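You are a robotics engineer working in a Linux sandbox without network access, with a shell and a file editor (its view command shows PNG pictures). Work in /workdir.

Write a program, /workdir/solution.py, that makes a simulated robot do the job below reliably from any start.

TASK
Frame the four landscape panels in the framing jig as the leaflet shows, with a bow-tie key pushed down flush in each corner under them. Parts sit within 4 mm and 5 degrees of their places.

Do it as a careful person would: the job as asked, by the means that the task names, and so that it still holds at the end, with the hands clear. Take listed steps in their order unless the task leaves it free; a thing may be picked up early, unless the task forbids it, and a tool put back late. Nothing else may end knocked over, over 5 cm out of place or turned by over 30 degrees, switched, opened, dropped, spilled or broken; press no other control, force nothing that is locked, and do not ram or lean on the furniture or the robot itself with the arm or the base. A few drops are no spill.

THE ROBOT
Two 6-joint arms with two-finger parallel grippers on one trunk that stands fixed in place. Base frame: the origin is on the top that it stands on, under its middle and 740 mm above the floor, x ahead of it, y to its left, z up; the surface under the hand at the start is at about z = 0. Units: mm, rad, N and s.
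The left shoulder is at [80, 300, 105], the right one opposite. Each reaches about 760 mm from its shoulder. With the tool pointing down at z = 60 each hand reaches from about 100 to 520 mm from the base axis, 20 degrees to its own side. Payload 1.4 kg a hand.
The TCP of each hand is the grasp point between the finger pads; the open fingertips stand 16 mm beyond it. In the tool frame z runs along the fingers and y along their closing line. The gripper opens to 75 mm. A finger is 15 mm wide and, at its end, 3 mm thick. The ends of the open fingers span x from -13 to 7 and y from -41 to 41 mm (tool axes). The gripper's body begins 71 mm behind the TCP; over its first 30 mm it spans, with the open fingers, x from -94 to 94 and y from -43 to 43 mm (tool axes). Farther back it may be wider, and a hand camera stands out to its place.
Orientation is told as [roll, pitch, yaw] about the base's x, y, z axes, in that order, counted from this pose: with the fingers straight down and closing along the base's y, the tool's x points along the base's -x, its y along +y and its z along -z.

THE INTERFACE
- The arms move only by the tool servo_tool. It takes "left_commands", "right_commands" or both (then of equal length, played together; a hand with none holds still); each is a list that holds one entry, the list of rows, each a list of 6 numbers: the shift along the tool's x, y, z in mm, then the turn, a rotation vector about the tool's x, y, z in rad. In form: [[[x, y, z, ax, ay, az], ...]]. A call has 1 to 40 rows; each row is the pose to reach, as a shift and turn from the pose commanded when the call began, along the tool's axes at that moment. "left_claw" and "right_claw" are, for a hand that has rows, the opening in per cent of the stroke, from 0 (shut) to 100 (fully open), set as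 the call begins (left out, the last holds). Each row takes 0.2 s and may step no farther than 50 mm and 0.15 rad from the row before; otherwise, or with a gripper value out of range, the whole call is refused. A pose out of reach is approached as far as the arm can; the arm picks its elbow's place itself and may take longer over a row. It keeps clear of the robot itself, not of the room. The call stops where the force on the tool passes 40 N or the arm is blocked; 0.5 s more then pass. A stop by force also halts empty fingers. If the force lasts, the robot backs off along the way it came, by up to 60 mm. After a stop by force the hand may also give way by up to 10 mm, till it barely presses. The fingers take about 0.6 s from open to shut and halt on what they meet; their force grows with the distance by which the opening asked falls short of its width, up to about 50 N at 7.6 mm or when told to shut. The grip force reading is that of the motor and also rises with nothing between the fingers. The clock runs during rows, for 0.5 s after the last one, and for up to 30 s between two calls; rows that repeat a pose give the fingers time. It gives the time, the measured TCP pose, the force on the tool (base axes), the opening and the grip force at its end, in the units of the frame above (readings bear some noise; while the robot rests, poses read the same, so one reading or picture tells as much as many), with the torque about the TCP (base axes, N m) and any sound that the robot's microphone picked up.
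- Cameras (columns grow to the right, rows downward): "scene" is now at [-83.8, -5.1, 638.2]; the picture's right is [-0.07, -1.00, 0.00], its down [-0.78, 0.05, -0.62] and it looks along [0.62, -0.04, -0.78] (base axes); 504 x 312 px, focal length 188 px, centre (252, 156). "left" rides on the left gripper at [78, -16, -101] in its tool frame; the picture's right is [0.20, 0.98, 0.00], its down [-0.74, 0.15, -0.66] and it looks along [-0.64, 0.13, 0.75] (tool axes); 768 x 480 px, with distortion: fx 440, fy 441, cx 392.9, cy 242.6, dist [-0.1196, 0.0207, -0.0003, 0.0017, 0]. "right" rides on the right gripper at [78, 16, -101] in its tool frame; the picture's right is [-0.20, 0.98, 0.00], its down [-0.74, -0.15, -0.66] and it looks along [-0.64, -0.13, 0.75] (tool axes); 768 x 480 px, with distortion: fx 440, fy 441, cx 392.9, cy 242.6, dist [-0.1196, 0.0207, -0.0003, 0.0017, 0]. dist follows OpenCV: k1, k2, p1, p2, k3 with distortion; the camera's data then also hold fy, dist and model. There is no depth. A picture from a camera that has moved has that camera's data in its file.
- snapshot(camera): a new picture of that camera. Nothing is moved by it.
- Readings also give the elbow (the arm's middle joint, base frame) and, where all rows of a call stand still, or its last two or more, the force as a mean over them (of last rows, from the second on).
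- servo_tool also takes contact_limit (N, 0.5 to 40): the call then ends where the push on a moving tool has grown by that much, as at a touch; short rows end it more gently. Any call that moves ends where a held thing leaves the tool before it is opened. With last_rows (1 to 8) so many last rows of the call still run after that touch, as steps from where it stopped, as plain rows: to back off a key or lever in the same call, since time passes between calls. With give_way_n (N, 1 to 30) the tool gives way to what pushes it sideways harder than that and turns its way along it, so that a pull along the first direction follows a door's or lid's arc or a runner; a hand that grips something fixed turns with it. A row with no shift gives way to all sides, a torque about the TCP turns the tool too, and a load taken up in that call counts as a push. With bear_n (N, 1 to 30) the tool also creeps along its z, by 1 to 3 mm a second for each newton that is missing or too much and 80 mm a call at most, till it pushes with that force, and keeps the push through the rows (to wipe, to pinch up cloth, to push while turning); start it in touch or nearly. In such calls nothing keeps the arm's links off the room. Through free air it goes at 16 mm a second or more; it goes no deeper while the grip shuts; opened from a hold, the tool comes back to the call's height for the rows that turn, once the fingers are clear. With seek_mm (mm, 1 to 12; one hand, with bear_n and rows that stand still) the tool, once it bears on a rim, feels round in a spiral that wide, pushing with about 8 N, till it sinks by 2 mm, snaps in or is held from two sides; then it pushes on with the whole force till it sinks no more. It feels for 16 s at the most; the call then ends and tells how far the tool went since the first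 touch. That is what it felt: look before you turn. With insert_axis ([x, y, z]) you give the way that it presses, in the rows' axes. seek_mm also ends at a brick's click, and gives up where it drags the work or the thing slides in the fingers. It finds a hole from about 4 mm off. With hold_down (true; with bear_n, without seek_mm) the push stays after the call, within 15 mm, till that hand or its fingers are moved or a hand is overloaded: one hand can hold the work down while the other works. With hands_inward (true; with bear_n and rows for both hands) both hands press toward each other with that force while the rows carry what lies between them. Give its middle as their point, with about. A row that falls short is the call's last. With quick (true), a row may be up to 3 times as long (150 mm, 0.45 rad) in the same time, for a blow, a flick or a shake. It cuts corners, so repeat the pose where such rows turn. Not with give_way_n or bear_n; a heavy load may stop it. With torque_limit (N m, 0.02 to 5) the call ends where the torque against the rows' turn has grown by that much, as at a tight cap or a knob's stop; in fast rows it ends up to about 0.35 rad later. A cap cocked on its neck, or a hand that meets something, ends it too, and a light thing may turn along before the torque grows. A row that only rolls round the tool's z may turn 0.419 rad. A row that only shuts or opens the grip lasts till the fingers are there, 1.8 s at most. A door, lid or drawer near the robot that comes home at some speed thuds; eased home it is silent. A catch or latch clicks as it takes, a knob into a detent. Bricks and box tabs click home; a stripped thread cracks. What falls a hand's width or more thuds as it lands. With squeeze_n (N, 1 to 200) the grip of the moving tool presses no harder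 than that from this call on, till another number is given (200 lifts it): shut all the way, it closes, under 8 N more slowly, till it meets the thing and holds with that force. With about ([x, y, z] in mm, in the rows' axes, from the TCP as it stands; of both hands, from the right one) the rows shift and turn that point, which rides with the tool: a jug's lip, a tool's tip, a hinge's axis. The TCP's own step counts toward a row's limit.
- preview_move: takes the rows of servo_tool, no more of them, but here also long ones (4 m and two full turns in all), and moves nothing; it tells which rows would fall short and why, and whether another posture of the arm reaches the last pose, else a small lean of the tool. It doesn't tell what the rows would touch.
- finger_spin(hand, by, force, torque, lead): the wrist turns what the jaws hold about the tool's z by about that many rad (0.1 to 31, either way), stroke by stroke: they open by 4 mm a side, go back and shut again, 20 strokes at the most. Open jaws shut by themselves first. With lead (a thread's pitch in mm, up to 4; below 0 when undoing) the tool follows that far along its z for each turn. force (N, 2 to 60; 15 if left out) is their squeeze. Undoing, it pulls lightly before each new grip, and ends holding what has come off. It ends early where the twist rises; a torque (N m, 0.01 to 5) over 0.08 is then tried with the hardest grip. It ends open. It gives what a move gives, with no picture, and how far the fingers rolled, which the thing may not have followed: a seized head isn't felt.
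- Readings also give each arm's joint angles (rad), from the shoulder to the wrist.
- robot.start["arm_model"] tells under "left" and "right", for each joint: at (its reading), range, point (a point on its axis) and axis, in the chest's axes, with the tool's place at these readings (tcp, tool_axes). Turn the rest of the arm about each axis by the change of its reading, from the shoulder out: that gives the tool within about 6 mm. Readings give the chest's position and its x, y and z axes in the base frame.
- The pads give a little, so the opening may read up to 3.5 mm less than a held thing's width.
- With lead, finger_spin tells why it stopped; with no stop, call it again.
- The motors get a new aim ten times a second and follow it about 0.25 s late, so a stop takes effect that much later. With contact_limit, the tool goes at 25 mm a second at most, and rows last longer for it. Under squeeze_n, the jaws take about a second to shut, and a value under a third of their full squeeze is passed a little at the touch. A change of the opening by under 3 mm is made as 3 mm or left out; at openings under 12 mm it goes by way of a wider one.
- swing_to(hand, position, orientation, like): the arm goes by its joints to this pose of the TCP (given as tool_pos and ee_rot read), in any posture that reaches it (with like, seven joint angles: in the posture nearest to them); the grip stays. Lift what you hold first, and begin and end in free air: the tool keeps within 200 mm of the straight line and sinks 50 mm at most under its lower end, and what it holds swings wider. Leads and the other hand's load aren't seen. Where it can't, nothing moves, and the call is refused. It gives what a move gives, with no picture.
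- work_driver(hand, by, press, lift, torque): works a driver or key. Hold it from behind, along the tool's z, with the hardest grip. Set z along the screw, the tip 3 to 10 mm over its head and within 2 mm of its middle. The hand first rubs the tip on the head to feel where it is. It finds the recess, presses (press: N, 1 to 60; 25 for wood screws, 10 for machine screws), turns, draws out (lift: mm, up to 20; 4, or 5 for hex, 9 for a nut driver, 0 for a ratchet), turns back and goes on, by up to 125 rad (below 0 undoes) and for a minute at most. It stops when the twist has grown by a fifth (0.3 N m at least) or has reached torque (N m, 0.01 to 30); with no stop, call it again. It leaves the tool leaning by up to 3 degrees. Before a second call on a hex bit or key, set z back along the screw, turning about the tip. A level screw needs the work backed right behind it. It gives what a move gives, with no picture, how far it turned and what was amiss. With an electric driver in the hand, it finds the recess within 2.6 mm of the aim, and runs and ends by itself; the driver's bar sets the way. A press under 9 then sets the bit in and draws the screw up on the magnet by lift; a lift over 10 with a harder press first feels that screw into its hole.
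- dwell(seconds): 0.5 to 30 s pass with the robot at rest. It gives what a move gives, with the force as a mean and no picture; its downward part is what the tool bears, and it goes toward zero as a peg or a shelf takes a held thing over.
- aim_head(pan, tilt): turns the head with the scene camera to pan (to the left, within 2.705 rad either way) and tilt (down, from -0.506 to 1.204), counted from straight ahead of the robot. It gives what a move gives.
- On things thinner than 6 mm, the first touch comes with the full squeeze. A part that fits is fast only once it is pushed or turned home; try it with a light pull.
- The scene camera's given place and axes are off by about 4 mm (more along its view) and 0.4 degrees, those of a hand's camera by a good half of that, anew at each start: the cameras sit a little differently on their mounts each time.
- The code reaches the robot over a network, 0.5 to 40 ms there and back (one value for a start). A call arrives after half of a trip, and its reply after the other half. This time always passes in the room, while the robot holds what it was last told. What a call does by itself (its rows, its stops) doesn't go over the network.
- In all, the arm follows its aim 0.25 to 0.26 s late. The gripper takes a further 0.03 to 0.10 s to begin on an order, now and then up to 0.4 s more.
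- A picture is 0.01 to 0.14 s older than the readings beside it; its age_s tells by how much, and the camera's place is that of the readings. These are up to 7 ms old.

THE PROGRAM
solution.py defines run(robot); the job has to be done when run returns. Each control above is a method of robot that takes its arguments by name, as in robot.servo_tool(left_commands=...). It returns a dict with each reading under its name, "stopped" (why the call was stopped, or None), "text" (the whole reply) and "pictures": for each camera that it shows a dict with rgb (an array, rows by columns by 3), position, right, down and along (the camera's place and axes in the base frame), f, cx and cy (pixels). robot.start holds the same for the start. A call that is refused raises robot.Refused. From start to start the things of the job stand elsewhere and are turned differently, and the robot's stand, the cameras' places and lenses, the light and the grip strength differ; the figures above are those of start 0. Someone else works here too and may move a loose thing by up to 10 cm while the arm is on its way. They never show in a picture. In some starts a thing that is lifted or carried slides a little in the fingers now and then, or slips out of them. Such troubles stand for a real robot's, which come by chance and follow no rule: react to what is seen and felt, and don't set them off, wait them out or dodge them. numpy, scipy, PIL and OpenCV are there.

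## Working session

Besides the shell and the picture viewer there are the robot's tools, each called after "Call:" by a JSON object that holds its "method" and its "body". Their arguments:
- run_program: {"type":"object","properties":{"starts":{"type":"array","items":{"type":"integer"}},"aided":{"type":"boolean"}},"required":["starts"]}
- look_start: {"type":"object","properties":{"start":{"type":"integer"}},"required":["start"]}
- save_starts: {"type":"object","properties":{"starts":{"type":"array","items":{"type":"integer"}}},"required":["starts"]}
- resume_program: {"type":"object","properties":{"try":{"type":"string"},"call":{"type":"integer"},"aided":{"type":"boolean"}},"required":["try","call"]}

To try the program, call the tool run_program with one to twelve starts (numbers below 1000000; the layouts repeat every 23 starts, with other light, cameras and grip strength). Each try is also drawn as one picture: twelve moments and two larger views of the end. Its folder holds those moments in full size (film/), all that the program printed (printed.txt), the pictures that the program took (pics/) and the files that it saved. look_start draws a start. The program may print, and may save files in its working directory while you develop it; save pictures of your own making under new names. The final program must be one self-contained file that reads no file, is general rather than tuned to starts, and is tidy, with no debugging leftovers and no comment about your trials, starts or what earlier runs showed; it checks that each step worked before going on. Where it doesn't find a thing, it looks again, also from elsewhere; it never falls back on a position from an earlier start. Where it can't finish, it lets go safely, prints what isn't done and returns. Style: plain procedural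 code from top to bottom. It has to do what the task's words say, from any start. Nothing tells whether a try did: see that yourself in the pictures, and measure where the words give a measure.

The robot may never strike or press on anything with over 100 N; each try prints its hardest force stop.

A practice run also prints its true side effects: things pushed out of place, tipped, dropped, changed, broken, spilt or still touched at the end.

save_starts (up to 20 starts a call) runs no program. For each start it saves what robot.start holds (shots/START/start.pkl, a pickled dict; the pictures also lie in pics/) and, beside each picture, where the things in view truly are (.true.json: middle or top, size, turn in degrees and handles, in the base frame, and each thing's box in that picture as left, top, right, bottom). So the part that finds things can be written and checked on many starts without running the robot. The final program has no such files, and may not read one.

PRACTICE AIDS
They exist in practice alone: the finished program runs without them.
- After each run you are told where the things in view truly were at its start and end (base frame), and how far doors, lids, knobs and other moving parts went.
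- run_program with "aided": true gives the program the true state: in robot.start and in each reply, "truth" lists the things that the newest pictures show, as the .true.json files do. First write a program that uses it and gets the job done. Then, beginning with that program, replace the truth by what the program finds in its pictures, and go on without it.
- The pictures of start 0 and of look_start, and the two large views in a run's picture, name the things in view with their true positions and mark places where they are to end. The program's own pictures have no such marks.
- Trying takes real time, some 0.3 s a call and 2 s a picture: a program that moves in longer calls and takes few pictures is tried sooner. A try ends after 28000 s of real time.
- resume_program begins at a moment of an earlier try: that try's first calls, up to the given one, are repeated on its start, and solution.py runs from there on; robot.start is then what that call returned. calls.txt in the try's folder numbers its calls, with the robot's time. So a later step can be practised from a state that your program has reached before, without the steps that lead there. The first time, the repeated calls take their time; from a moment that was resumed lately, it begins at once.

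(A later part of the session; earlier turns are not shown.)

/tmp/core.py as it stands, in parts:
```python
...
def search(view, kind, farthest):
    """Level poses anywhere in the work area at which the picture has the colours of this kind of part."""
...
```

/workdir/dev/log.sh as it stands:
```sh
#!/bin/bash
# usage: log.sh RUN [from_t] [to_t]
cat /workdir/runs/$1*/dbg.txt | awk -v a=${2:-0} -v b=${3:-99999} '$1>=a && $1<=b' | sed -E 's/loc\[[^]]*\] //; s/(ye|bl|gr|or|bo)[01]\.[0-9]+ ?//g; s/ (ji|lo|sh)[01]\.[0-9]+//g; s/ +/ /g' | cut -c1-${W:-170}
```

```bash
cd /workdir && W=190 dev/log.sh 031_start16 384 456; echo; W=190 dev/log.sh 031_start16 522 612
```

```text
 384.8 look 215 r TRUE[-0.7 1.7 -0.1 t0 y0] | off[0.1 0.2 0.0 -0.0 0.0 0.0]
 384.8 DONE key 1 call 215
 384.8 PLAN key [ 160. -534.] right final [ 251. -265.] pitch 0 cost 0.2 open 42
 390.0 look 217 r ke0.86 ke0.66
 396.5 look 221 r ke0.91 ke0.76
 399.3 look 223 r ke0.89 ke0.73
 405.8 look 227 r ke0.81 ke0.72
 409.0 look 230 r ke0.65 | held 0.49
 409.0 picked w 23.0 grip err [-0.0 -0.7 2.4 -0.0 0.0 0.0]
 412.6 look 232 r | held 0.41 off[-0.5 2.0 49.9 0.8 0.7 0.1]
 418.8 look 235 r | held 0.44 off[2.5 2.4 19.6 11.5 -6.2 0.0] TRUE[0.7 -6.8 28.9 t13 y-1]
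 421.8 ease [0.2 1.2 12.1 10.8 -5.7 0.2] aim [2.9 2.7 15.2 11.5 -6.3 0.0] F [1.7 0.8 0. ]
 424.3 ease [-3.7 -4.0 12.9 10.6 -5.6 0.0] aim [-1.1 -1.3 15.2 11.5 -6.3 0.0] F [ 0.4 0.5 -0.3]
 427.4 ease [-4.1 -3.8 5.7 -0.7 0.8 0.2] aim [-0.5 -0.5 10.5 -0.0 0.0 0.0] F [ 2. -0.2 -1.1]
 429.6 ease [-2.6 -1.0 4.2 -0.2 0.6 0.2] aim [0.0 0.0 6.5 -0.0 0.0 0.0] F [ 0. -0.8 0. ]
 429.6 look 240 r | held 0.28 off[-2.4 -1.4 5.3 -0.2 0.4 0.1] TRUE[-2.1 -6.8 14.9 t1 y0]
 435.9 ease [-1.0 0.9 3.8 -0.0 0.1 0.2] F [0.8 0.1 4.1]
 438.0 ease [-1.0 1.0 4.0 -0.0 -0.2 0.4] F [ 1.3 -0.3 5.4]
 440.1 ease [-0.9 0.4 4.0 -0.0 -0.0 0.2] F [-2.7 -1. 3. ]
 442.2 ease [-0.9 0.3 3.7 0.0 0.0 0.1] F [0. 1.1 7.7]
 442.2 look 248 r
 444.7 ease [-1.3 1.5 4.0 0.1 0.0 0.3] F [ 2.9 1.1 12.3]
 444.7 look 250 r
 447.2 ease [-0.8 0.1 3.7 -0.1 -0.0 0.1] F [ 1.7 0.8 18.2]
 447.2 look 252 r
 449.8 ease [-0.8 1.4 3.7 0.1 0.3 0.2] F [ 0.8 -0.1 23.1]
 449.8 look 254 r
 452.3 ease [-3.0 -0.3 1.2 -0.1 0.5 0.1] F [ 0.5 0.1 27.5]
 452.3 look 256 r 
 452.3 PRINT the key does not go down flush
 455.7 look 259 r ke0.76
 455.7 PLAN key [ 189. -458.] right final [ 386. -266.] pitch 26 cost 0.3 open 42

 522.6 look 298 r TRUE[-0.7 1.7 -0.1 t0 y-1] | off[-0.2 0.0 0.0 -0.0 -0.0 -0.0]
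 522.6 DONE key 2 call 298
 522.6 PLAN key [191. 335.] left final [252. -39.] pitch 0 cost 2.8 open 42
 531.7 look 301 l ke0.86
 538.0 look 305 l ke0.87
 544.4 look 309 l ke0.80
 547.4 look 312 l | held 0.60
 547.4 picked w 23.0 grip err [0.0 0.5 0.1 -0.0 -0.0 0.0]
 552.2 look 314 l | held 0.65 off[-0.3 0.3 51.2 0.4 -0.2 0.1]
 558.5 look 317 l | held 0.67 off[-4.9 1.2 20.7 11.4 6.6 0.1] TRUE[-4.2 -0.5 21.9 t13 y1]
 561.5 look 319 l | held 0.72 off[-3.0 2.4 20.3 11.6 6.5 0.1] TRUE[-2.1 0.2 20.9 t13 y1]
 564.4 ease [-2.1 2.5 14.5 11.3 6.2 -0.1] aim [-2.9 2.7 15.2 11.5 6.3 0.0] F [ 0.7 -0.9 1.5]
 566.9 ease [1.7 -1.2 14.6 11.5 6.2 -0.1] aim [1.1 -1.3 15.2 11.5 6.3 0.0] F [0.9 0.8 1. ]
 570.0 ease [1.4 -2.2 12.9 -0.1 -0.2 -0.2] aim [0.5 -0.5 10.5 0.0 0.0 0.0] F [-0.1 1.9 0.8]
 572.2 ease [-0.2 0.2 7.7 -0.2 0.3 -0.2] aim [0.0 -0.0 10.4 0.0 0.0 0.0] F [ 0. 0.1 -0.1]
 572.2 look 324 l | held 0.56 off[-0.2 0.7 7.8 -0.2 0.2 -0.1] TRUE[-0.7 0.2 8.9 t1 y0]
 578.3 ease [1.0 0.1 0.7 0.0 0.0 -0.2] F [-3.6 4.2 -2. ]
 580.4 ease [0.7 0.1 0.7 -0.1 0.0 -0.1] F [ 0.4 -0.3 -1.1]
 582.5 ease [0.5 0.2 1.3 -0.1 0.0 -0.1] F [0.2 0.6 0.4]
 584.7 ease [0.4 -0.4 1.6 -0.2 -0.1 -0.3] F [0.1 0.5 2.5]
 584.7 look 332 l 
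 587.2 ease [1.3 -0.4 1.4 0.0 0.0 -0.2] F [ 0.4 -0.6 8.4]
 587.2 look 334 l 
 589.7 ease [0.3 0.1 1.1 -0.1 -0.1 -0.4] F [-0.9 2.3 13.3]
 589.7 look 336 l 
 592.1 ease [0.7 -0.3 1.3 -0.3 -0.4 -0.5] F [-0.8 0.8 18.5]
 592.1 look 338 l 
 594.6 ease [1.6 0.2 1.0 -0.1 -0.2 -0.2] F [-0.5 1.8 25.4]
 594.6 look 340 l 
 594.6 PRINT the key does not go down flush
 611.5 look 344 r 
 611.5 PLAN key [244. -47.] right relay [135. 0.] pitch 0 cost 7.3 open 39.34887135941503
```

```bash
cd /workdir && W=190 dev/log.sh 031_start19 391 466; cat dev/log.sh dev/mj.py
```

```text
 391.1 look 224 r TRUE[0.7 0.2 -0.1 t0 y0] | off[0.1 0.2 0.1 -0.0 -0.0 0.0]
 391.1 DONE key 1 call 224
 391.1 PLAN key [ 168. -635.] right final [380. -33.] pitch 26 cost 0.3 open 42
 395.7 look 226 r ke0.71
 395.7 DONE key 1 call 226
 395.7 PLAN key [ 158. -620.] right final [380. -33.] pitch 26 cost 0.3 open 42
 397.4 look 228 r ke0.65
 401.5 look 231 r ke0.72
 407.6 look 235 r ke0.52
 410.7 look 238 r | held 0.33
 410.7 picked w 23.0 grip err [0.0 2.5 -0.5 0.2 -0.0 0.0]
 416.5 look 240 r | held 0.37 off[0.0 -1.1 49.4 0.4 0.4 0.3]
 420.0 look 242 r | held 0.36 off[1.7 2.0 21.1 11.3 -6.0 0.1] TRUE[0.7 14.4 34.9 t12 y-2]
 422.9 ease [3.0 4.0 12.2 12.1 -6.2 -0.0] aim [2.9 2.7 15.2 11.5 -6.3 0.0] F [0.5 1.1 0.5]
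 425.4 ease [-3.2 -4.3 14.7 10.9 -5.6 -0.2] aim [-1.1 -1.3 15.2 11.5 -6.3 0.0] F [1.6 1.9 1.5]
 428.5 ease [-3.4 -4.6 8.7 -0.7 0.7 -0.2] aim [-0.5 -0.5 10.5 0.0 0.0 0.0] F [-1.9 -1.8 -1.1]
 430.6 ease [-1.9 -4.1 8.3 -0.7 0.2 -0.1] aim [0.0 0.0 6.5 0.0 0.0 0.0] F [0. 0.6 0.2]
 430.6 look 247 r | held 0.31 off[-4.0 -5.1 8.3 -0.7 0.3 -0.3] TRUE[-2.8 12.3 18.9 t2 y-1]
 436.8 ease [-0.9 -0.3 4.0 0.1 -0.0 -0.1] F [-1.7 -2. -0.1]
 438.9 ease [-1.0 0.0 4.0 0.1 0.1 -0.1] F [-1.3 -0.6 1. ]
 441.1 ease [-1.1 0.2 4.2 0.0 0.0 0.0] F [1.3 1.4 1.8]
 443.2 ease [-1.2 -0.0 3.4 -0.1 0.1 0.2] F [-1.2 -2. 3.7]
 443.2 look 255 r 
 445.5 ease [-1.9 -1.6 3.1 -0.0 0.4 -0.1] F [-2. -2.5 6.9]
 445.5 look 257 r 
 447.9 ease [-3.7 0.1 3.1 -0.1 0.6 0.3] F [ 0.3 0.7 15.1]
 447.9 look 259 r 
 450.2 ease [-3.1 -2.2 2.6 -0.4 0.7 0.1] F [-1.5 0. 20.4]
 450.2 look 261 r 
 452.5 ease [-5.3 -1.9 -2.7 -0.8 1.2 0.4] F [-0.1 -1.3 24. ]
 452.5 look 263 r 
 452.5 PRINT the key does not go down flush
 455.5 look 266 r 
 460.2 look 268 r 
 465.1 look 270 r 
 465.1 PLAN key [175. 135.] right final [245. -35.] pitch 0 cost 1.1 open 42
#!/bin/bash
# usage: log.sh RUN [from_t] [to_t]
cat /workdir/runs/$1*/dbg.txt | awk -v a=${2:-0} -v b=${3:-99999} '$1>=a && $1<=b' | sed -E 's/loc\[[^]]*\] //; s/(ye|bl|gr|or|bo)[01]\.[0-9]+ ?//g; s/ (ji|lo|sh)[01]\.[0-9]+//g; s/ +/ /g' | cut -c1-${W:-170}
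import sys,glob
from PIL import Image,ImageDraw
run,cols,scale=sys.argv[1],int(sys.argv[2]),float(sys.argv[3]);d=glob.glob(f'/workdir/runs/{run}*')[0]
fs=sorted(glob.glob(d+'/dbg_*.jpg'));num=lambda f:int(f.split('_')[-1][:-4])
sel=[];crop=None
for a in sys.argv[4:]:
    if a.startswith('c'): crop=tuple(map(int,a[1:].split(',')))
    elif '-' in a: lo,hi=map(int,a.split('-'));sel+=[f for f in fs if lo<=num(f)<=hi]
    else: sel+=[f for f in fs if num(f)==int(a)]
fs=sel or fs
w,h=(768,480) if crop is None else (crop[2]-crop[0],crop[3]-crop[1]);w,h=int(w*scale),int(h*scale)
W=Image.new('RGB',(w*cols,h*((len(fs)+cols-1)//cols)))
for i,f in enumerate(fs):
    im=Image.open(f);im=(im.crop(crop) if crop else im).resize((w,h),Image.LANCZOS);ImageDraw.Draw(im).text((4,h-14),str(num(f)),fill=(0,255,0));W.paste(im,((i%cols)*w,(i//cols)*h))
W.save('/workdir/pics/m1.png')
```

```bash
cd /workdir && python3 dev/mj.py 031_start16 4 1.2 c220,60,560,330 223 227 230 232 235 240 248 256 && cp pics/m1.png pics/m2.png && python3 dev/mj.py 031_start19 4 1.2 c220,60,560,330 226 228 231 235 238 240 242 247
```

```text
(no output)
```

View /workdir/pics/m2.png

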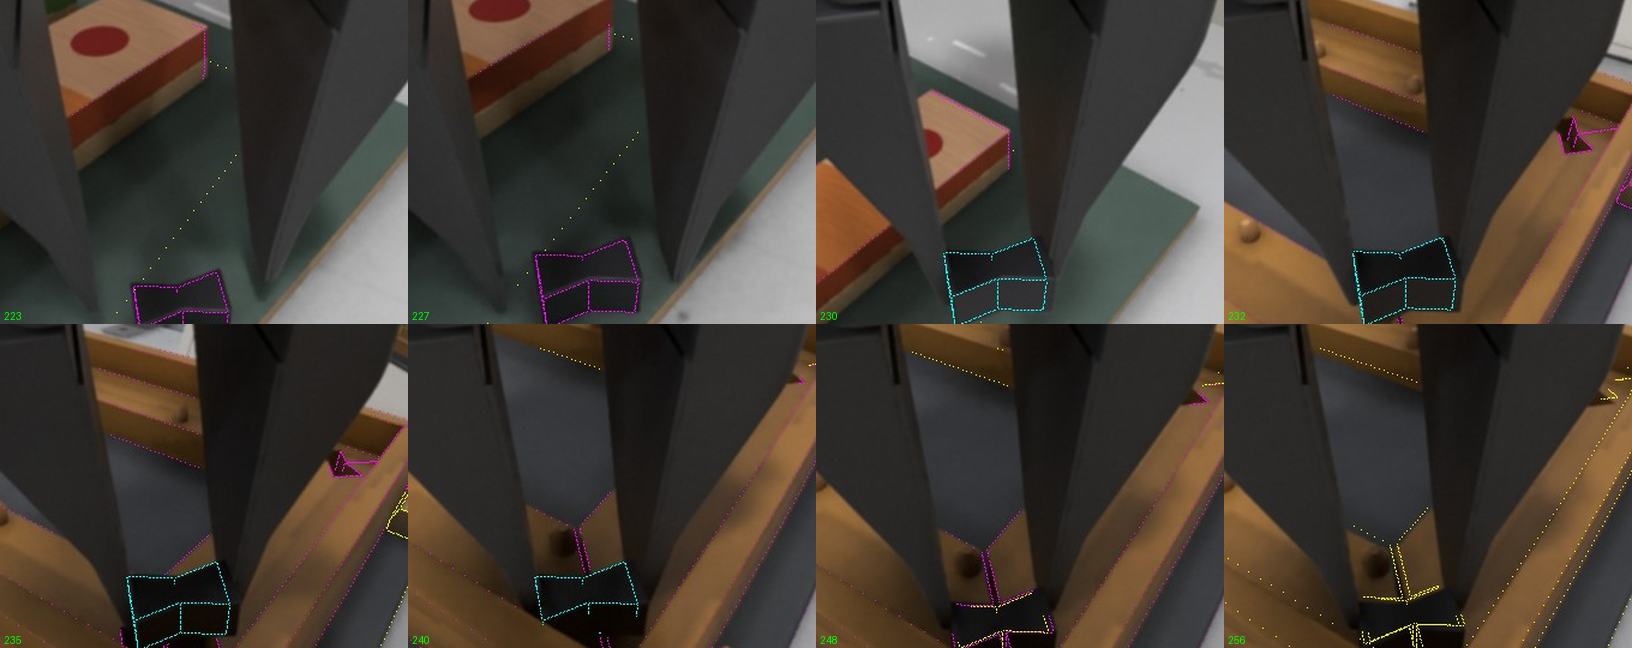

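View /workdir/pics/m1.png

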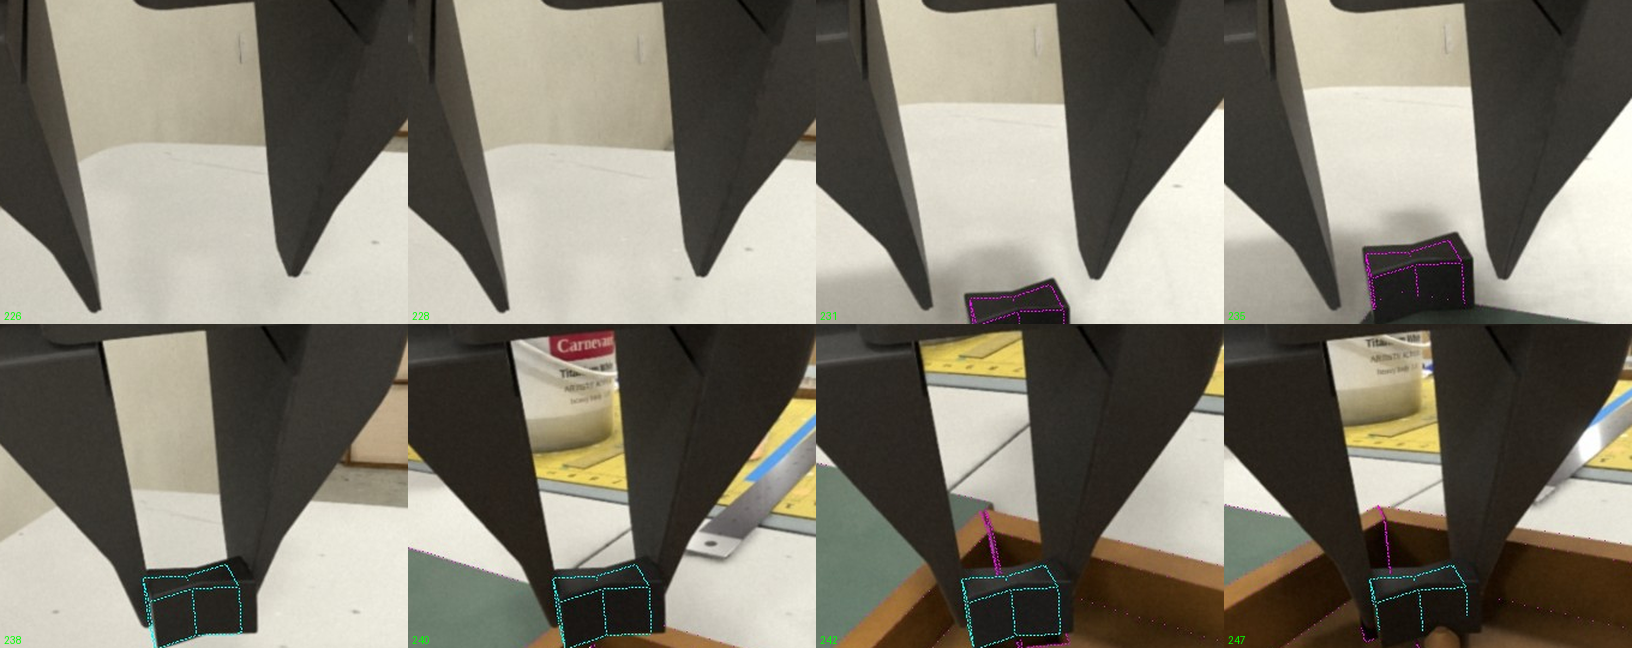

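```bash
cd /workdir && for r in 031_start0 031_start11 031_start14 031_start2 031_start4; do echo == $r; grep -n "PLAN key\|picked\|NOTCH\|notches\|held.*TRUE" runs/$r/dbg.txt | awk '/PLAN key/{k=1} /PLAN (gr|ye|or|bl)/{k=0} k' | sed -E 's/^[0-9]+: *//; s/loc\[[^]]*\] //; s/(ye|bl|gr|or|bo|ji|lo|sh|ke)[01]\.[0-9]+ ?//g; s/ +/ /g' | awk '/PLAN/{buf=$0; n=0; next} /picked/{buf=buf"\n"$0; next} /held/{n++; if(n<=3) buf=buf"\n"$0; next} /notches/{print buf; print $0}' | cut -c1-150; done
```

```text
== 031_start0
413.3 PLAN key [194. 155.] right final [ 406. -196.] pitch 26 cost 0.3 open 42
436.1 picked w 22.8 grip err [0.2 -0.1 -0.4 0.1 -0.0 0.0]
445.8 look 264 r | held 0.75 off[2.3 1.6 22.0 11.5 -6.4 -0.4] TRUE[0.6 3.3 23.9 t14 y0]
456.5 look 269 r | held 0.64 off[-2.2 -3.0 12.9 -0.1 0.0 -0.3] TRUE[-2.4 0.6 14.9 t1 y0]
459.7 look 271 r | held 0.65 off[-1.8 -3.1 12.6 -0.4 0.2 -0.2] TRUE[-1.6 1.3 13.9 t1 y0]
543.2 PRINT the key does not go into its notches
559.3 PLAN key [ 118. -531.] right final [400. -60.] pitch 26 cost 0.3 open 42
587.8 picked w 22.8 grip err [0.2 0.8 -0.6 0.1 -0.0 -0.0]
596.9 look 346 r | held 0.63 off[-1.8 1.7 20.8 11.3 6.2 -0.1] TRUE[-0.9 3.9 23.9 t14 y1]
607.5 look 351 r | held 0.62 off[1.6 -2.6 12.5 -0.7 0.1 0.3] TRUE[1.8 0.9 14.9 t0 y0]
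610.7 look 353 r | held 0.64 off[1.5 -2.6 12.4 -0.5 -0.1 0.2] TRUE[1.1 1.7 14.9 t0 y0]
695.0 PRINT the key does not go into its notches
711.0 PLAN key [ 410. -280.] right final [ 406. -196.] pitch 9 cost 2.0 open 42
728.5 picked w 22.8 grip err [-0.0 -0.0 0.2 0.1 0.0 0.0]
736.3 look 424 r | held 0.72 off[3.0 3.7 20.3 11.4 -6.1 0.4] TRUE[3.4 1.8 18.9 t13 y0]
746.8 look 429 r | held 0.71 off[-0.1 -0.8 15.9 0.0 -0.2 -0.4] TRUE[1.1 -1.7 14.9 t1 y0]
749.9 look 431 r | held 0.69 off[-0.0 -0.7 15.8 -0.2 -0.1 -0.1] TRUE[1.1 -1.7 14.9 t1 y0]
806.1 PRINT the key does not go into its notches
== 031_start11
667.8 PLAN key [137. 49.] left final [170. -44.] pitch 9 cost 0.1 open 42
685.8 picked w 23.1 grip err [0.3 -1.4 -0.3 0.0 0.0 -0.0]
700.0 look 404 l | held 0.53 off[4.0 5.2 21.9 11.9 -6.7 0.2] TRUE[1.4 -6.2 19.9 t13 y0]
707.9 look 408 l | held 0.53 off[3.8 4.8 22.0 12.0 -6.5 -0.1] TRUE[0.8 -7.0 19.9 t13 y0]
715.7 look 412 l | held 0.44 off[4.0 4.6 22.0 11.9 -6.6 0.0] TRUE[0.8 -7.0 19.9 t13 y0]
817.9 PRINT the key does not go into its notches
1065.1 PLAN key [136. 43.] right final [ 156. -179.] pitch 9 cost 1.0 open 42
1093.6 picked w 23.0 grip err [-0.2 0.1 0.2 0.1 0.0 -0.0]
1099.2 look 581 r | held 0.70 off[-1.7 2.1 21.1 11.2 6.2 0.4] TRUE[-0.8 -1.8 24.9 t12 y2]
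1109.8 look 586 r | held 0.80 off[2.5 -4.5 11.2 -1.1 -0.5 -0.3] TRUE[2.4 -5.7 14.9 t1 y0]
1112.9 look 588 r | held 0.85 off[2.4 -4.3 11.0 -1.1 -0.4 -0.0] TRUE[2.4 -5.7 14.9 t1 y1]
1175.6 PRINT the key does not go into its notches
== 031_start14
478.8 PLAN key [203. 226.] right final [243. -38.] pitch 34 cost 2.1 open 36
495.3 picked w 22.9 grip err [0.1 0.7 -0.7 0.2 -0.0 -0.0]
503.6 look 297 r | held 0.62 off[-3.2 3.0 20.6 11.2 6.3 -0.1] TRUE[-2.1 4.5 22.9 t13 y1]
514.2 look 302 r | held 0.75 off[1.7 -4.5 13.8 -0.6 0.1 0.3] TRUE[2.1 -1.2 14.9 t1 y1]
517.4 look 304 r | held 0.71 off[1.5 -4.2 13.8 -0.9 -0.0 0.1] TRUE[1.4 -0.5 14.9 t1 y1]
583.4 PRINT the key does not go into its notches
== 031_start2
552.4 PLAN key [136. 2.] right final [ 237. -215.] pitch 0 cost 0.7 open 42
583.5 picked w 22.6 grip err [-0.1 0.0 0.8 0.1 0.0 0.0]
590.1 look 326 r | held 0.81 off[3.6 0.4 19.6 11.3 -6.0 -0.6] TRUE[2.8 -1.9 20.9 t13 y-1]
592.8 look 328 r | held 0.77 off[1.5 3.5 20.9 11.5 -6.0 0.4] TRUE[1.4 0.9 21.9 t13 y0]
603.4 look 333 r | held 0.68 off[-0.7 -2.6 13.6 -0.5 -0.2 -0.0] TRUE[0.0 -3.3 14.9 t0 y0]
663.6 PRINT the key does not go into its notches
677.1 PLAN key [ 160. -224.] right final [ 237. -215.] pitch 0 cost 5.7 open 42
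691.4 picked w 22.6 grip err [0.1 -0.4 -0.3 0.1 0.0 -0.0]
700.4 look 391 r | held 0.69 off[2.8 2.1 19.1 11.5 -6.1 -0.1] TRUE[3.5 0.2 19.9 t13 y-1]
711.0 look 396 r | held 0.71 off[-0.4 -1.6 14.8 -0.2 0.0 -0.3] TRUE[0.7 -1.2 14.9 t0 y0]
714.1 look 398 r | held 0.70 off[-0.2 -1.5 14.7 0.0 -0.1 -0.4] TRUE[1.4 -1.9 14.9 t0 y0]
771.0 PRINT the key does not go into its notches
== 031_start4
324.5 PLAN key [ 180. -438.] right final [ 395. -263.] pitch 9 cost 0.0 open 42
343.6 picked w 22.9 grip err [0.1 -0.1 0.0 0.0 0.0 0.0]
349.8 look 202 r | held 0.73 off[-1.4 3.0 19.9 11.3 6.3 0.1] TRUE[-0.7 3.1 20.9 t13 y1]
355.1 look 205 r | held 0.71 off[-3.1 2.4 20.6 11.6 6.5 0.0] TRUE[-2.8 2.4 21.9 t14 y1]
365.5 look 210 r | held 0.72 off[1.7 -2.3 13.9 -0.6 -0.4 -0.2] TRUE[1.4 -0.5 14.9 t1 y0]
438.0 PRINT the key does not go into its notches
```

```bash
cd /workdir && W=150 dev/log.sh 031_start4 343 440 | cut -c1-130; echo; W=150 dev/log.sh 031_start2 691 772 | cut -c1-130
```

```text
 343.6 look 198 r | held 0.70
 343.6 picked w 22.9 grip err [0.1 -0.1 0.0 0.0 0.0 0.0]
 346.3 look 200 r | held 0.80 off[-1.6 0.7 50.1 0.5 0.0 0.3]
 349.8 look 202 r | held 0.73 off[-1.4 3.0 19.9 11.3 6.3 0.1] TRUE[-0.7 3.1 20.9 t13 y1]
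 355.1 look 205 r | held 0.71 off[-3.1 2.4 20.6 11.6 6.5 0.0] TRUE[-2.8 2.4 21.9 t14 y1]
 357.8 ease [-3.0 2.6 14.4 11.3 6.4 -0.1] aim [-2.9 2.7 15.2 11.5 6.3 -0.0] F [ 0. -0.9 0.2]
 360.3 ease [3.8 -4.8 17.0 10.6 5.5 -0.2] aim [1.1 -1.3 15.2 11.5 6.3 -0.0] F [-4.4 0.1 -0.4]
 363.4 ease [3.3 -3.6 13.6 -0.7 -0.9 -0.2] aim [0.5 -0.5 10.5 0.0 0.0 -0.0] F [-1.4 0.1 4.1]
 365.5 ease [2.6 -3.0 13.8 -0.7 -0.7 -0.2] aim [-0.0 0.0 11.1 0.0 0.0 -0.0] F [2.8 1.2 3.3]
 365.5 look 210 r | held 0.72 off[1.7 -2.3 13.9 -0.6 -0.4 -0.2] TRUE[1.4 -0.5 14.9 t1 y0]
 368.7 ease [1.1 -2.9 13.8 -0.7 -0.3 -0.0] aim [0.0 0.0 11.4 -0.0 -0.0 0.0] F [3.2 1.7 5.4]
 368.7 look 212 r | held 0.68 off[1.6 -2.3 13.8 -0.8 -0.3 0.0] TRUE[1.4 -0.5 14.9 t1 y0]
 375.8 look 216 r | held 0.58 off[-0.5 0.8 19.2 11.4 6.0 0.0] TRUE[-0.7 0.2 18.9 t13 y1]
 378.6 look 218 r | held 0.68 off[-2.1 1.3 19.9 11.6 6.4 -0.1] TRUE[-2.8 0.9 19.9 t14 y1]
 381.4 ease [-2.1 2.6 16.0 11.6 6.4 0.0] aim [-1.9 1.7 15.2 11.5 6.3 0.0] F [0.8 0. 0.3]
 383.9 ease [4.6 -4.4 17.5 10.6 5.4 -0.1] aim [1.1 -1.3 15.2 11.5 6.3 0.0] F [-2.9 0.3 1. ]
 387.0 ease [3.7 -3.4 14.5 -0.9 -0.8 -0.2] aim [0.5 -0.5 10.5 0.0 -0.0 0.0] F [-0.8 0.8 3.5]
 389.1 ease [3.5 -2.3 14.9 -0.7 -0.7 0.1] aim [-0.0 0.0 12.0 0.0 -0.0 0.0] F [ 3.3 -0.2 2.2]
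 389.1 look 223 r | held 0.81 off[1.7 -1.3 15.1 -0.5 -0.5 -0.0] TRUE[0.7 -1.2 14.9 t1 y0]
 392.2 ease [1.0 -2.0 14.8 -0.4 -0.3 -0.3] aim [0.0 -0.0 12.6 0.0 -0.0 0.0] F [-0.2 0.2 4. ]
 392.2 look 225 r | held 0.80 off[1.6 -1.5 15.1 -0.6 -0.4 -0.2] TRUE[0.7 -1.2 14.9 t1 y0]
 396.9 look 228 r | held 0.76 off[-3.2 1.1 21.0 11.1 6.2 -0.1] TRUE[-3.5 0.2 20.9 t13 y1]
 399.6 look 230 r | held 0.78 off[-3.9 3.7 20.0 11.6 6.4 -0.1] TRUE[-4.2 3.8 19.9 t14 y1]
 402.3 ease [-2.8 2.2 15.5 11.4 6.0 -0.2] aim [-3.9 3.7 15.2 11.5 6.3 0.0] F [-1.3 0.2 0.8]
 404.8 ease [4.6 -4.8 18.0 10.6 5.4 -0.1] aim [1.1 -1.3 15.2 11.5 6.3 0.0] F [-0.2 0.3 2.3]
 407.9 ease [4.4 -4.1 14.8 -0.9 -1.1 0.0] aim [0.5 -0.5 10.5 -0.0 0.0 -0.0] F [-5.1 -1. 3.2]
 410.0 ease [2.5 -3.1 14.6 -0.7 -0.8 -0.2] aim [0.0 0.0 12.3 -0.0 0.0 -0.0] F [0.8 0. 2.1]
 410.0 look 235 r | held 0.74 off[1.8 -1.4 15.1 -0.5 -0.5 -0.1] TRUE[1.4 -0.5 14.9 t1 y0]
 413.1 ease [1.7 -2.0 14.9 -0.4 -0.3 -0.2] aim [0.0 0.0 12.6 0.0 -0.0 0.0] F [-0.5 0.8 5.4]
 413.1 look 237 r | held 0.77 off[1.7 -1.4 15.0 -0.4 -0.4 -0.2] TRUE[1.4 -0.5 14.9 t1 y0]
 420.2 look 241 r | held 0.66 off[-0.9 1.5 20.2 11.4 5.9 -0.2] TRUE[-1.4 0.9 19.9 t13 y0]
 423.0 look 243 r | held 0.78 off[-3.8 3.0 20.7 11.5 6.5 -0.1] TRUE[-4.2 2.4 20.9 t14 y1]
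 425.7 ease [-2.9 3.0 15.7 11.4 6.0 0.0] aim [-2.9 2.7 15.2 11.5 6.3 -0.0] F [-1.8 -0.6 -0.1]
 428.2 ease [3.4 -3.4 18.1 10.9 5.5 0.1] aim [1.1 -1.3 15.2 11.5 6.3 -0.0] F [ 0.1 -0.2 1.4]
 431.3 ease [3.6 -3.5 14.9 -0.7 -1.0 0.1] aim [0.5 -0.5 10.5 -0.0 -0.0 0.0] F [-2. 0.1 4.5]
 433.4 ease [2.2 -2.4 15.0 -0.5 -0.5 0.1] aim [-0.0 0.0 12.4 -0.0 -0.0 0.0] F [-0.1 0. 3. ]
 433.4 look 248 r | held 0.62 off[1.0 -0.7 15.0 -0.3 -0.2 0.2] TRUE[-0.0 -0.5 14.9 t0 y0]
 436.6 ease [0.9 -1.0 14.9 -0.1 -0.1 0.2] aim [-0.0 0.0 12.5 0.0 -0.0 0.0] F [2.3 0.3 5.2]
 436.6 look 250 r | held 0.59 off[0.7 -0.7 14.9 -0.2 0.0 0.3] TRUE[-0.0 -0.5 14.9 t0 y0]
 438.0 PRINT the key does not go into its notches
 439.1 look 253 r | held 0.68 off[2.5 -1.5 51.6 -0.2 -0.1 0.3]

 691.4 look 386 r | held 0.55
 691.4 picked w 22.6 grip err [0.1 -0.4 -0.3 0.1 0.0 -0.0]
 694.3 look 388 r | held 0.54 off[-1.7 3.2 50.3 0.7 0.0 -0.0]
 700.4 look 391 r | held 0.69 off[2.8 2.1 19.1 11.5 -6.1 -0.1] TRUE[3.5 0.2 19.9 t13 y-1]
 703.2 ease [2.3 1.9 14.9 11.4 -6.3 0.0] aim [2.9 2.7 15.2 11.5 -6.3 0.0] F [1.3 0.8 1.2]
 705.7 ease [-2.9 -1.0 14.6 11.5 -5.9 0.1] aim [-1.1 -1.3 15.2 11.5 -6.3 0.0] F [4.7 0.4 2.7]
 708.8 ease [-2.5 -2.3 14.1 -0.2 0.3 0.1] aim [-0.5 -0.5 10.5 0.0 0.0 -0.0] F [1.8 0.2 5.5]
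 711.0 ease [-0.7 -1.9 14.1 -0.2 0.1 -0.2] aim [0.0 -0.0 11.6 0.0 0.0 -0.0] F [-0.3 0.4 2.8]
 711.0 look 396 r | held 0.71 off[-0.4 -1.6 14.8 -0.2 0.0 -0.3] TRUE[0.7 -1.2 14.9 t0 y0]
 714.1 ease [-0.4 -1.6 14.4 0.0 -0.1 -0.4] aim [0.0 -0.0 12.3 -0.0 0.0 -0.0] F [-0.9 -0.1 6. ]
 714.1 look 398 r | held 0.70 off[-0.2 -1.5 14.7 0.0 -0.1 -0.4] TRUE[1.4 -1.9 14.9 t0 y0]
 718.8 look 401 r | held 0.68 off[2.7 1.0 19.2 11.7 -6.1 -0.5] TRUE[2.8 -0.5 19.9 t13 y-1]
 721.7 ease [1.5 0.7 15.2 11.1 -6.5 0.1] aim [1.9 1.7 15.2 11.5 -6.3 -0.0] F [ 1. -0.2 0.6]
 724.2 ease [-2.2 -1.7 15.2 11.1 -6.2 0.0] aim [-1.1 -1.3 15.2 11.5 -6.3 -0.0] F [2.3 0.6 0.8]
 727.3 ease [-1.8 -2.3 14.6 -0.5 0.1 0.1] aim [-0.5 -0.5 10.5 0.0 -0.0 -0.0] F [2.1 1.6 6. ]
 729.5 ease [0.3 -2.2 14.4 -0.6 -0.2 -0.1] aim [0.0 -0.0 12.1 0.0 -0.0 -0.0] F [-0.3 0.3 3. ]
 729.5 look 406 r | held 0.73 off[-0.5 -1.6 14.9 -0.6 -0.2 0.2] TRUE[0.7 -1.2 14.9 t1 y0]
 732.7 ease [-0.5 -1.5 14.8 -0.2 -0.2 -0.2] aim [-0.0 0.0 12.4 0.0 -0.0 0.0] F [1.3 0.5 5.6]
 732.7 look 408 r | held 0.73 off[-0.3 -1.7 14.9 -0.3 -0.2 -0.2] TRUE[0.7 -1.2 14.9 t1 y0]
 737.4 look 411 r | held 0.71 off[4.5 2.7 19.8 11.5 -6.3 -0.2] TRUE[4.9 1.7 19.9 t13 y-1]
 740.3 ease [2.8 2.9 15.4 11.1 -6.2 -0.1] aim [3.9 3.7 15.2 11.5 -6.3 0.0] F [-1.1 0.2 1.1]
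 742.8 ease [-2.6 -1.5 14.8 11.2 -5.9 -0.0] aim [-1.1 -1.3 15.2 11.5 -6.3 0.0] F [ 1.8 -1.4 1. ]
 745.9 ease [-2.4 -3.1 14.4 -0.5 0.2 0.2] aim [-0.5 -0.5 10.5 -0.0 0.0 0.0] F [0. 0.9 3.7]
 748.0 ease [-0.4 -2.0 14.3 -0.5 -0.1 -0.1] aim [0.0 -0.0 11.9 -0.0 0.0 0.0] F [0.7 1.6 4.7]
 748.0 look 416 r | held 0.75 off[-0.5 -1.7 15.0 -0.5 -0.3 0.1] TRUE[0.7 -1.2 14.9 t1 y0]
 751.2 ease [-0.5 -1.7 15.0 -0.6 -0.1 -0.1] aim [0.0 0.0 12.5 -0.0 0.0 0.0] F [-0.2 1. 5.4]
 751.2 look 418 r | held 0.76 off[-0.4 -1.7 15.0 -0.6 -0.1 -0.2] TRUE[0.7 -1.2 14.9 t1 y0]
 755.9 look 421 r | held 0.71 off[2.9 2.7 19.1 11.4 -6.1 -0.2] TRUE[2.8 0.9 19.9 t12 y-1]
 758.8 ease [2.0 2.1 15.1 11.3 -6.5 -0.2] aim [2.9 2.7 15.2 11.5 -6.3 0.0] F [ 0.6 0.1 -0.2]
 761.3 ease [-2.4 -1.7 14.6 11.5 -6.0 -0.1] aim [-1.1 -1.3 15.2 11.5 -6.3 0.0] F [2. 0.8 1. ]
 764.4 ease [-2.1 -3.0 14.2 -0.3 -0.0 0.1] aim [-0.5 -0.5 10.5 -0.0 0.0 0.0] F [-0.4 -1.4 4.6]
 766.5 ease [-0.7 -2.1 14.4 -0.5 -0.2 0.0] aim [0.0 0.0 11.7 -0.0 0.0 0.0] F [1.3 1.7 3.5]
 766.5 look 426 r | held 0.74 off[-0.4 -1.6 15.0 -0.5 -0.2 0.1] TRUE[0.7 -1.2 14.9 t1 y0]
 769.7 ease [-0.4 -1.7 14.6 -0.2 -0.2 0.0] aim [-0.0 -0.0 12.5 -0.0 -0.0 -0.0] F [-1.3 -0.1 4.3]
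 769.7 look 428 r | held 0.74 off[-0.4 -1.5 15.0 -0.1 -0.3 0.1] TRUE[0.7 -1.2 14.9 t1 y0]
 771.0 PRINT the key does not go into its notches
 772.0 look 431 r | held 0.59 off[-0.5 -1.6 51.5 0.3 -0.7 0.1]
```

```bash
cd /workdir && grep -l "seek_mm" -r dev/ src/ 2>/dev/null | head; grep -l "seek\|spiral" runs/*/printed.txt runs/*/dbg.txt 2>/dev/null | head; ls dev | tr '\n' ' '; cat dev/t45.py; cat dev/t59.py
```

```text
all14.sh bad.py base0.py both.sh c1.py c2.py d1.py d2.py e20.py e21.py e22.py e30.py e31.py e32.py e40.py ed.py ev.py exp1.py exp2.py exp3.py exp4.py f1.py f2.py fobs.pkl jigfit.pkl kin.py kin_test.py log.sh mj.py mock.py mont.py mv0.py railfit.pkl t1.py t10.py t11.py t12.py t13.py t14.py t15.py t16.py t17.py t18.py t2.py t20.py t21.py t3.py t30.py t31.py t32.py t33.py t34.py t35.py t36.py t37.py t38.py t39.py t4.py t40.py t41.py t42.py t43.py t44.py t45.py t5.py t50.py t51.py t52.py t53.py t54.py t55.py t56.py t57.py t58.py t59.py t6.py t7.py t8.py t9.py vis0.py x_collect.py x_creep.py zk.py zk2.py exec(open('/workdir/dev/d2.py').read())
# trace one update: RUN:n ...
inner=fit_edges
def fit_edges(view,things,*a,**k):
    r=inner(view,things,*a,**k)
    if TR: print('   fit',' '.join('%s(%.0f,%.0f,%.0f) a%.2f w%.2f m%.2f/%.2f'%(t['kind'][:2],*t['pose'][:3,3],t['agreement'],t['weakest'],*match_of(view,t)) for t in things))
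    return r
ims=[]
for a in sys.argv[1:]:
    run,n=a.split(':');e=load(run)[int(n)];thaw(e['state']);hand=e['camera'];TR=0
    view=hand_view(Fake(e),hand);TR=1;print(a,' '.join('%s(%.0f,%.0f)%.2f/%.2f'%(t['kind'][:2],*t['pose'][:2,3],*match_of(view,t)) for t in resting() if match_of(view,t)[1]>0))
    loose=[t for t in resting() if t['kind'] not in SUPPORTS and not t['placed']]
    update(view,hand,[min(loose,key=lambda t:np.linalg.norm(middle_of(t)-tips_of(tool_of(hand))))]);TR=0
    print('   truth',[(u['name'][:5],u['centre'],u['yaw'],u['tilt']) for u in e['truth'] if np.linalg.norm(np.array(u['centre'])-tips_of(tool_of(hand)))<130])
    im=overlay(view,resting());im[~view['open']]//=2;ims.append(im[::-1,::-1])
sheet(ims,cols=2,scale=.8)
exec(open('/workdir/dev/t35.py').read().split("if __name__")[0])
world(11)
print([(t['kind'],t['pose'][:3,3].round().tolist(),round(np.degrees(yaw_of(t['pose'])))) for t in THINGS if t['pose'][1,3]>100])
for t in resting(*RAIL_HALF): forget(t)
key=min(resting('key'),key=lambda t:np.linalg.norm(t['pose'][:2,3]-[156,269]))
for d in range(4):
    STATE['daring']=d
    rows=[]
    for o in grips_for('key')+grips_across(key):
        tool=key['pose']@inverse(o['grip'])
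        for h in SIDE:
            r=reserve(h,tool,o['span']+15)
            if r>-0.02:
                pts=apply(tool,hand_points(o['span']+7));rows.append((r,h,round(np.degrees(yaw_of(tool[:3,:3]@DOWNWARD))),round(tool[2,2],2),round(clearance(obstacles(key),pts),1),round(clearance(KEEP_OUT,pts),1),hover_over(h,tool,load_points('key',o['grip'])) is not None))
    if d in (0,):
        for r in sorted(rows,key=lambda r:-r[0])[:14]: print(d,'%.2f'%r[0],r[1:])
```

```bash
cd /workdir && cat > dev/keystat.py <<'E'
import glob,re,sys
import numpy as np
num=r'(-?\d+\.?\d*)'
for run in sys.argv[1:]:
  for d in sorted(glob.glob(f'/workdir/runs/{run}*')):
    L=open(d+'/dbg.txt').read().splitlines()
    cur=None
    for l in L:
        if 'PLAN' in l:
            if cur and cur.get('errs'): print(d[-11:],cur['t'],cur['h'],cur['p'],cur['goal'],'att',cur['att'],'err',np.mean(cur['errs'],0).round(1),'ag %.2f'%np.mean(cur['ag']),cur.get('res','ok'))
            cur=None
            if 'PLAN key' in l and 'final' in l:
                cur=dict(t=l.split()[0],h=re.search('left|right',l)[0][0],p=re.search(r'pitch (\d+)',l)[1],goal=re.findall(r'\[[^]]*\]',l)[1],errs=[],att=0,ag=[])
        elif cur:
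            m=re.search(r'held '+num+r' off\['+' '.join([num]*6)+r'\] TRUE\['+' '.join([num]*3),l)
            if m:
                v=np.array(m.groups(),float)
                if cur['att']==0: cur['errs'].append(v[7:10]-v[1:4]);cur['ag'].append(v[0])
            if re.search(r'aim \[-?0.5 -0.5 10.5',l): cur['att']+=1
            if 'PRINT' in l: cur['res']=l.split('PRINT')[1][:40]
E
python3 dev/keystat.py 028 031
```

```text
028_start10 375.6 r 26 [381.  14.] att 1 err [-1.6  0.3  1.3] ag 0.69 ok
028_start10 443.0 r 0 [ 248. -213.] att 4 err [-2.8 -3.3  2.7] ag 0.67  the key does not go into its notches
028_start10 564.8 r 9 [ 383. -211.] att 3 err [-0.3  0.   0. ] ag 0.60 ok
028_start10 665.7 r 9 [245.  13.] att 3 err [ 1.1 -1.3  1.3] ag 0.86  no key part can be found
028_start11 353.7 r 26 [ 380. -202.] att 1 err [-0.5  1.2  1.8] ag 0.62 ok
028_start11 454.3 r 34 [394. -67.] att 4 err [1.3 1.  1.8] ag 0.54  the key does not go into its notches
028_start11 587.2 r 26 [393. -66.] att 1 err [ 1.7 -1.7  0. ] ag 0.64  no key part can be found
028_start11 755.6 r 26 [169. -44.] att 2 err [0.  1.4 2.6] ag 0.53  there is no way to move the key part as
028_start11 1150.2 r 9 [ 156. -179.] att 0 err [ 1.5 -4.4  4.6] ag 0.77  there is no way to move the key part as
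028_start11 1238.3 r 9 [ 156. -179.] att 4 err [ 1.2 -3.   1.7] ag 0.82 ok
028_start12 388.4 r 26 [381.  11.] att 1 err [-1.4  0.1  1.2] ag 0.64 ok
028_start12 458.7 r 9 [246.  13.] att 2 err [ 1.1 -1.5  1.5] ag 0.87 ok
028_start12 567.6 r 0 [ 244. -213.] att 1 err [-0.3 -1.9  1.2] ag 0.80 ok
028_start12 667.8 r 26 [ 379. -214.] att 1 err [ 0.4 -1.   0.9] ag 0.79 ok
028_start13 297.6 r 26 [251.  14.] att 2 err [0.8 1.  1.9] ag 0.64 ok
028_start13 369.4 r 0 [ 250. -212.] att 4 err [-1.2 -3.5  2.7] ag 0.77  the key does not go into its notches
028_start13 495.9 r 9 [ 385. -213.] att 1 err [ 1.2 -1.   0.9] ag 0.68 ok
028_start19 299.5 r 26 [ 385. -257.] att 1 err [1.8 1.9 2. ] ag 0.77 ok
028_start19 350.5 r 26 [382. -32.] att 1 err [-0.7 -0.2  1. ] ag 0.68 ok
028_start19 403.0 r 26 [247. -33.] att 1 err [1.2 2.8 3.5] ag 0.50  there is no way to move the key part as
028_start21 319.7 r 26 [ 391. -262.] att 1 err [0.5 2.5 2.6] ag 0.60 ok
028_start21 371.0 r 26 [256. -36.] att 1 err [1.7 0.4 1.2] ag 0.68 ok
028_start21 428.5 r 26 [392. -37.] att 1 err [-0.1 -1.8  0.4] ag 0.57  there is no way to move the key part as
028_start21 630.9 r 9 [ 255. -261.] att 2 err [-2.  -4.1  2.1] ag 0.61 ok
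/028_start3 292.1 r 26 [382. -39.] att 1 err [-0.4  0.4  1.3] ag 0.70 ok
/028_start3 346.6 r 0 [ 247. -264.] att 2 err [-0.9 -2.1  2.2] ag 0.65 ok
/028_start3 420.8 l 9 [246. -39.] att 1 err [ 0.9  2.3 -1. ] ag 0.65 ok
/028_start3 480.9 r 26 [ 382. -264.] att 2 err [1.3 0.6 2.1] ag 0.76 ok
/028_start6 297.0 r 26 [ 384. -257.] att 1 err [ 0.7 -1.4 -0.7] ag 0.80 ok
/028_start6 407.7 r 26 [245. -34.] att 2 err [ 0.3 -0.4  0.5] ag 0.74 ok
/028_start6 529.5 r 26 [380. -32.] att 1 err [-0.8  0.5  0.7] ag 0.59  no key part can be found
/028_start6 731.9 r 9 [ 248. -260.] att 2 err [-0.9 -1.7  1.3] ag 0.80 ok
/028_start7 378.9 r 26 [389.  12.] att 2 err [-1.8  0.9  2. ] ag 0.75 ok
/028_start7 455.3 l 9 [254.  14.] att 1 err [ 0.5 -2.5  0.8] ag 0.66 ok
/028_start7 595.2 r 26 [ 386. -213.] att 1 err [2.  1.5 3. ] ag 0.68 ok
/028_start7 673.4 r 9 [ 251. -212.] att 1 err [-0.6 -0.1  0.1] ag 0.73 ok
/028_start8 361.3 r 26 [376. -36.] att 1 err [-1.1 -1.2  0.7] ag 0.72 ok
/028_start8 421.7 r 26 [ 376. -261.] att 1 err [1.9 0.8 1.5] ag 0.74 ok
/028_start8 473.7 l 9 [241. -36.] att 1 err [ 0.9 -2.3  1.3] ag 0.72 ok
/028_start8 538.0 r 9 [ 241. -261.] att 1 err [-1.6 -1.4  1.5] ag 0.82 ok
/028_start9 404.9 r 26 [393. -39.] att 1 err [-0.9  0.5  0.5] ag 0.59 ok
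/028_start9 456.2 r 26 [ 391. -264.] att 1 err [1.5 0.2 1.5] ag 0.69 ok
/028_start9 516.7 r 0 [258. -38.] att 1 err [ 1.3 -4.4  3.1] ag 0.78  no key part can be found
/028_start9 768.3 r 9 [ 256. -263.] att 2 err [-1.5 -2.   2.7] ag 0.82 ok
/031_start0 413.3 r 26 [ 406. -196.] att 4 err [-1.7  1.7  1.9] ag 0.75  the key does not go into its notches
/031_start0 559.3 r 26 [400. -60.] att 4 err [0.9 2.2 3.1] ag 0.63  the key does not go into its notches
/031_start0 711.0 r 9 [ 406. -196.] att 4 err [ 0.4 -1.9 -1.4] ag 0.72  the key does not go into its notches
/031_start0 819.8 r 17 [400. -61.] att 1 err [-0.2 -2.3 -0.5] ag 0.57 ok
/031_start0 880.5 r 34 [ 406. -196.] att 1 err [-0.4 -2.8 -1. ] ag 0.71 ok
/031_start1 376.5 r 26 [387. -46.] att 1 err [-1.3  0.2  1.9] ag 0.70 ok
/031_start1 437.2 r 26 [ 381. -271.] att 2 err [ 0.7 -0.4  0.5] ag 0.76 ok
/031_start1 512.1 l 9 [251. -43.] att 1 err [-0.4 -0.7  0.8] ag 0.73 ok
/031_start1 605.8 r 0 [ 245. -268.] att 2 err [-1.7 -2.7  2.2] ag 0.64 ok
031_start10 312.0 r 26 [380.  14.] att 1 err [-1.1  1.3  1.5] ag 0.67 ok
031_start10 377.8 r 0 [ 247. -212.] att 1 err [-1.3 -2.6  1.1] ag 0.68 ok
031_start10 472.0 r 26 [ 382. -211.] att 2 err [-0.6  0.5  1.6] ag 0.75  there is no way to move the key part as
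031_start10 650.5 r 26 [245.  13.] att 1 err [0.  0.7 2. ] ag 0.62 ok
031_start11 457.8 r 0 [ 381. -201.] att 2 err [ 0.4 -2.2  2.7] ag 0.72 ok
031_start11 535.0 r 26 [394. -67.] att 1 err [2.5 0.1 1.2] ag 0.64  there is no way to move the key part as
031_start11 667.8 l 9 [170. -44.] att 4 err [ -2.9 -11.6  -2.1] ag 0.50  there is no way to move the key part as
031_start11 840.4 r 26 [170. -44.] att 2 err [-1.2  0.9  2.3] ag 0.47  there is no way to move the key part as
031_start11 1065.1 r 9 [ 156. -179.] att 4 err [ 0.9 -3.9  3.8] ag 0.70  there is no way to move the key part as
031_start11 1248.7 r 9 [ 156. -179.] att 2 err [ 1.  -3.   2.7] ag 0.85 ok
031_start13 348.3 r 26 [250.  11.] att 1 err [1.6 0.5 1.4] ag 0.59 ok
031_start13 402.8 r 26 [ 384. -215.] att 1 err [1.9 1.3 2.3] ag 0.64 ok
031_start13 505.4 r 0 [ 249. -214.] att 2 err [-1.  -1.4  1.4] ag 0.78  there is no way to move the key part as
031_start13 657.9 r 26 [385.  11.] att 1 err [-0.5  0.2  2. ] ag 0.64 ok
031_start14 341.2 r 26 [ 378. -263.] att 1 err [0.6 0.3 0.3] ag 0.78 ok
031_start14 403.9 r 26 [378. -38.] att 2 err [-0.6 -0.6  1.1] ag 0.58 ok
031_start14 478.8 r 34 [243. -38.] att 4 err [1.1 1.5 2.3] ag 0.62  the key does not go into its notches
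031_start14 598.1 l 9 [243. -37.] att 1 err [ 2.1 -0.6  0.8] ag 0.60 ok
031_start14 701.9 r 9 [ 242. -262.] att 2 err [-2.2 -2.5  2.5] ag 0.85 ok
031_start15 332.3 r 26 [387. -42.] att 2 err [-2.1  0.2  0.9] ag 0.72 ok
031_start15 419.7 r 26 [ 383. -267.] att 1 err [0.4 0.  0.5] ag 0.76 ok
031_start15 475.3 l 9 [251. -40.] att 1 err [ 0.6 -0.8  0.1] ag 0.58 ok
031_start15 586.5 r 0 [ 248. -265.] att 2 err [-0.3 -3.8  2.3] ag 0.83 ok
031_start16 334.8 r 26 [387. -40.] att 1 err [-0.5  0.9  1.6] ag 0.58 ok
031_start16 384.8 r 0 [ 251. -265.] att 1 err [-1.8 -9.2  9.3] ag 0.44  the key does not go down flush
031_start16 455.7 r 26 [ 386. -266.] att 1 err [ 0.1 -2.1 -0.4] ag 0.76 ok
031_start16 522.6 l 0 [252. -39.] att 1 err [ 0.8 -1.9  0.9] ag 0.70  the key does not go down flush
031_start19 339.5 r 26 [ 383. -259.] att 1 err [0.8 0.  0.9] ag 0.77 ok
031_start19 395.7 r 26 [380. -33.] att 1 err [-1.  12.4 13.8] ag 0.36  the key does not go down flush
031_start19 465.1 r 0 [245. -35.] att 1 err [ 1.1 -3.7  3. ] ag 0.73  there is no way to move the key part as
/031_start2 319.6 r 26 [ 373. -216.] att 1 err [1.  1.2 2.2] ag 0.80 ok
/031_start2 376.7 r 26 [374.  10.] att 1 err [-1.3  0.8  2.7] ag 0.56 ok
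/031_start2 438.4 l 9 [239.  10.] att 2 err [ 1.8 -1.3  0.7] ag 0.68 ok
/031_start2 552.4 r 0 [ 237. -215.] att 4 err [-0.5 -2.4  1.1] ag 0.79  the key does not go into its notches
/031_start2 677.1 r 0 [ 237. -215.] att 4 err [ 0.7 -1.9  0.8] ag 0.69  the key does not go into its notches
/031_start2 785.2 r 0 [ 237. -215.] att 4 err [ 0.1 -1.1  0.6] ag 0.66 ok
/031_start4 324.5 r 9 [ 395. -263.] att 4 err [0.5 0.1 1.1] ag 0.72  the key does not go into its notches
/031_start4 451.2 r 26 [396. -38.] att 1 err [-0.7  1.4  2.2] ag 0.72 ok
/031_start4 512.4 r 9 [ 260. -263.] att 1 err [-1.  -1.5  0.1] ag 0.83 ok
/031_start4 569.0 r 26 [261. -37.] att 1 err [2.3 0.  1.6] ag 0.59 ok
/031_start4 651.9 r 34 [ 395. -263.] att 3 err [0.  0.3 1.7] ag 0.70 ok
/031_start5 315.9 r 26 [ 388. -261.] att 1 err [ 0.4 -1.1 -0.1] ag 0.75 ok
/031_start5 374.2 r 26 [385. -36.] att 1 err [-0.7 -0.3  1. ] ag 0.60 ok
/031_start5 442.0 l 9 [250. -38.] att 1 err [ 1. -1.  1.] ag 0.62 ok
/031_start5 506.1 r 9 [ 253. -263.] att 2 err [-2.6 -3.4  1.8] ag 0.73 ok
```

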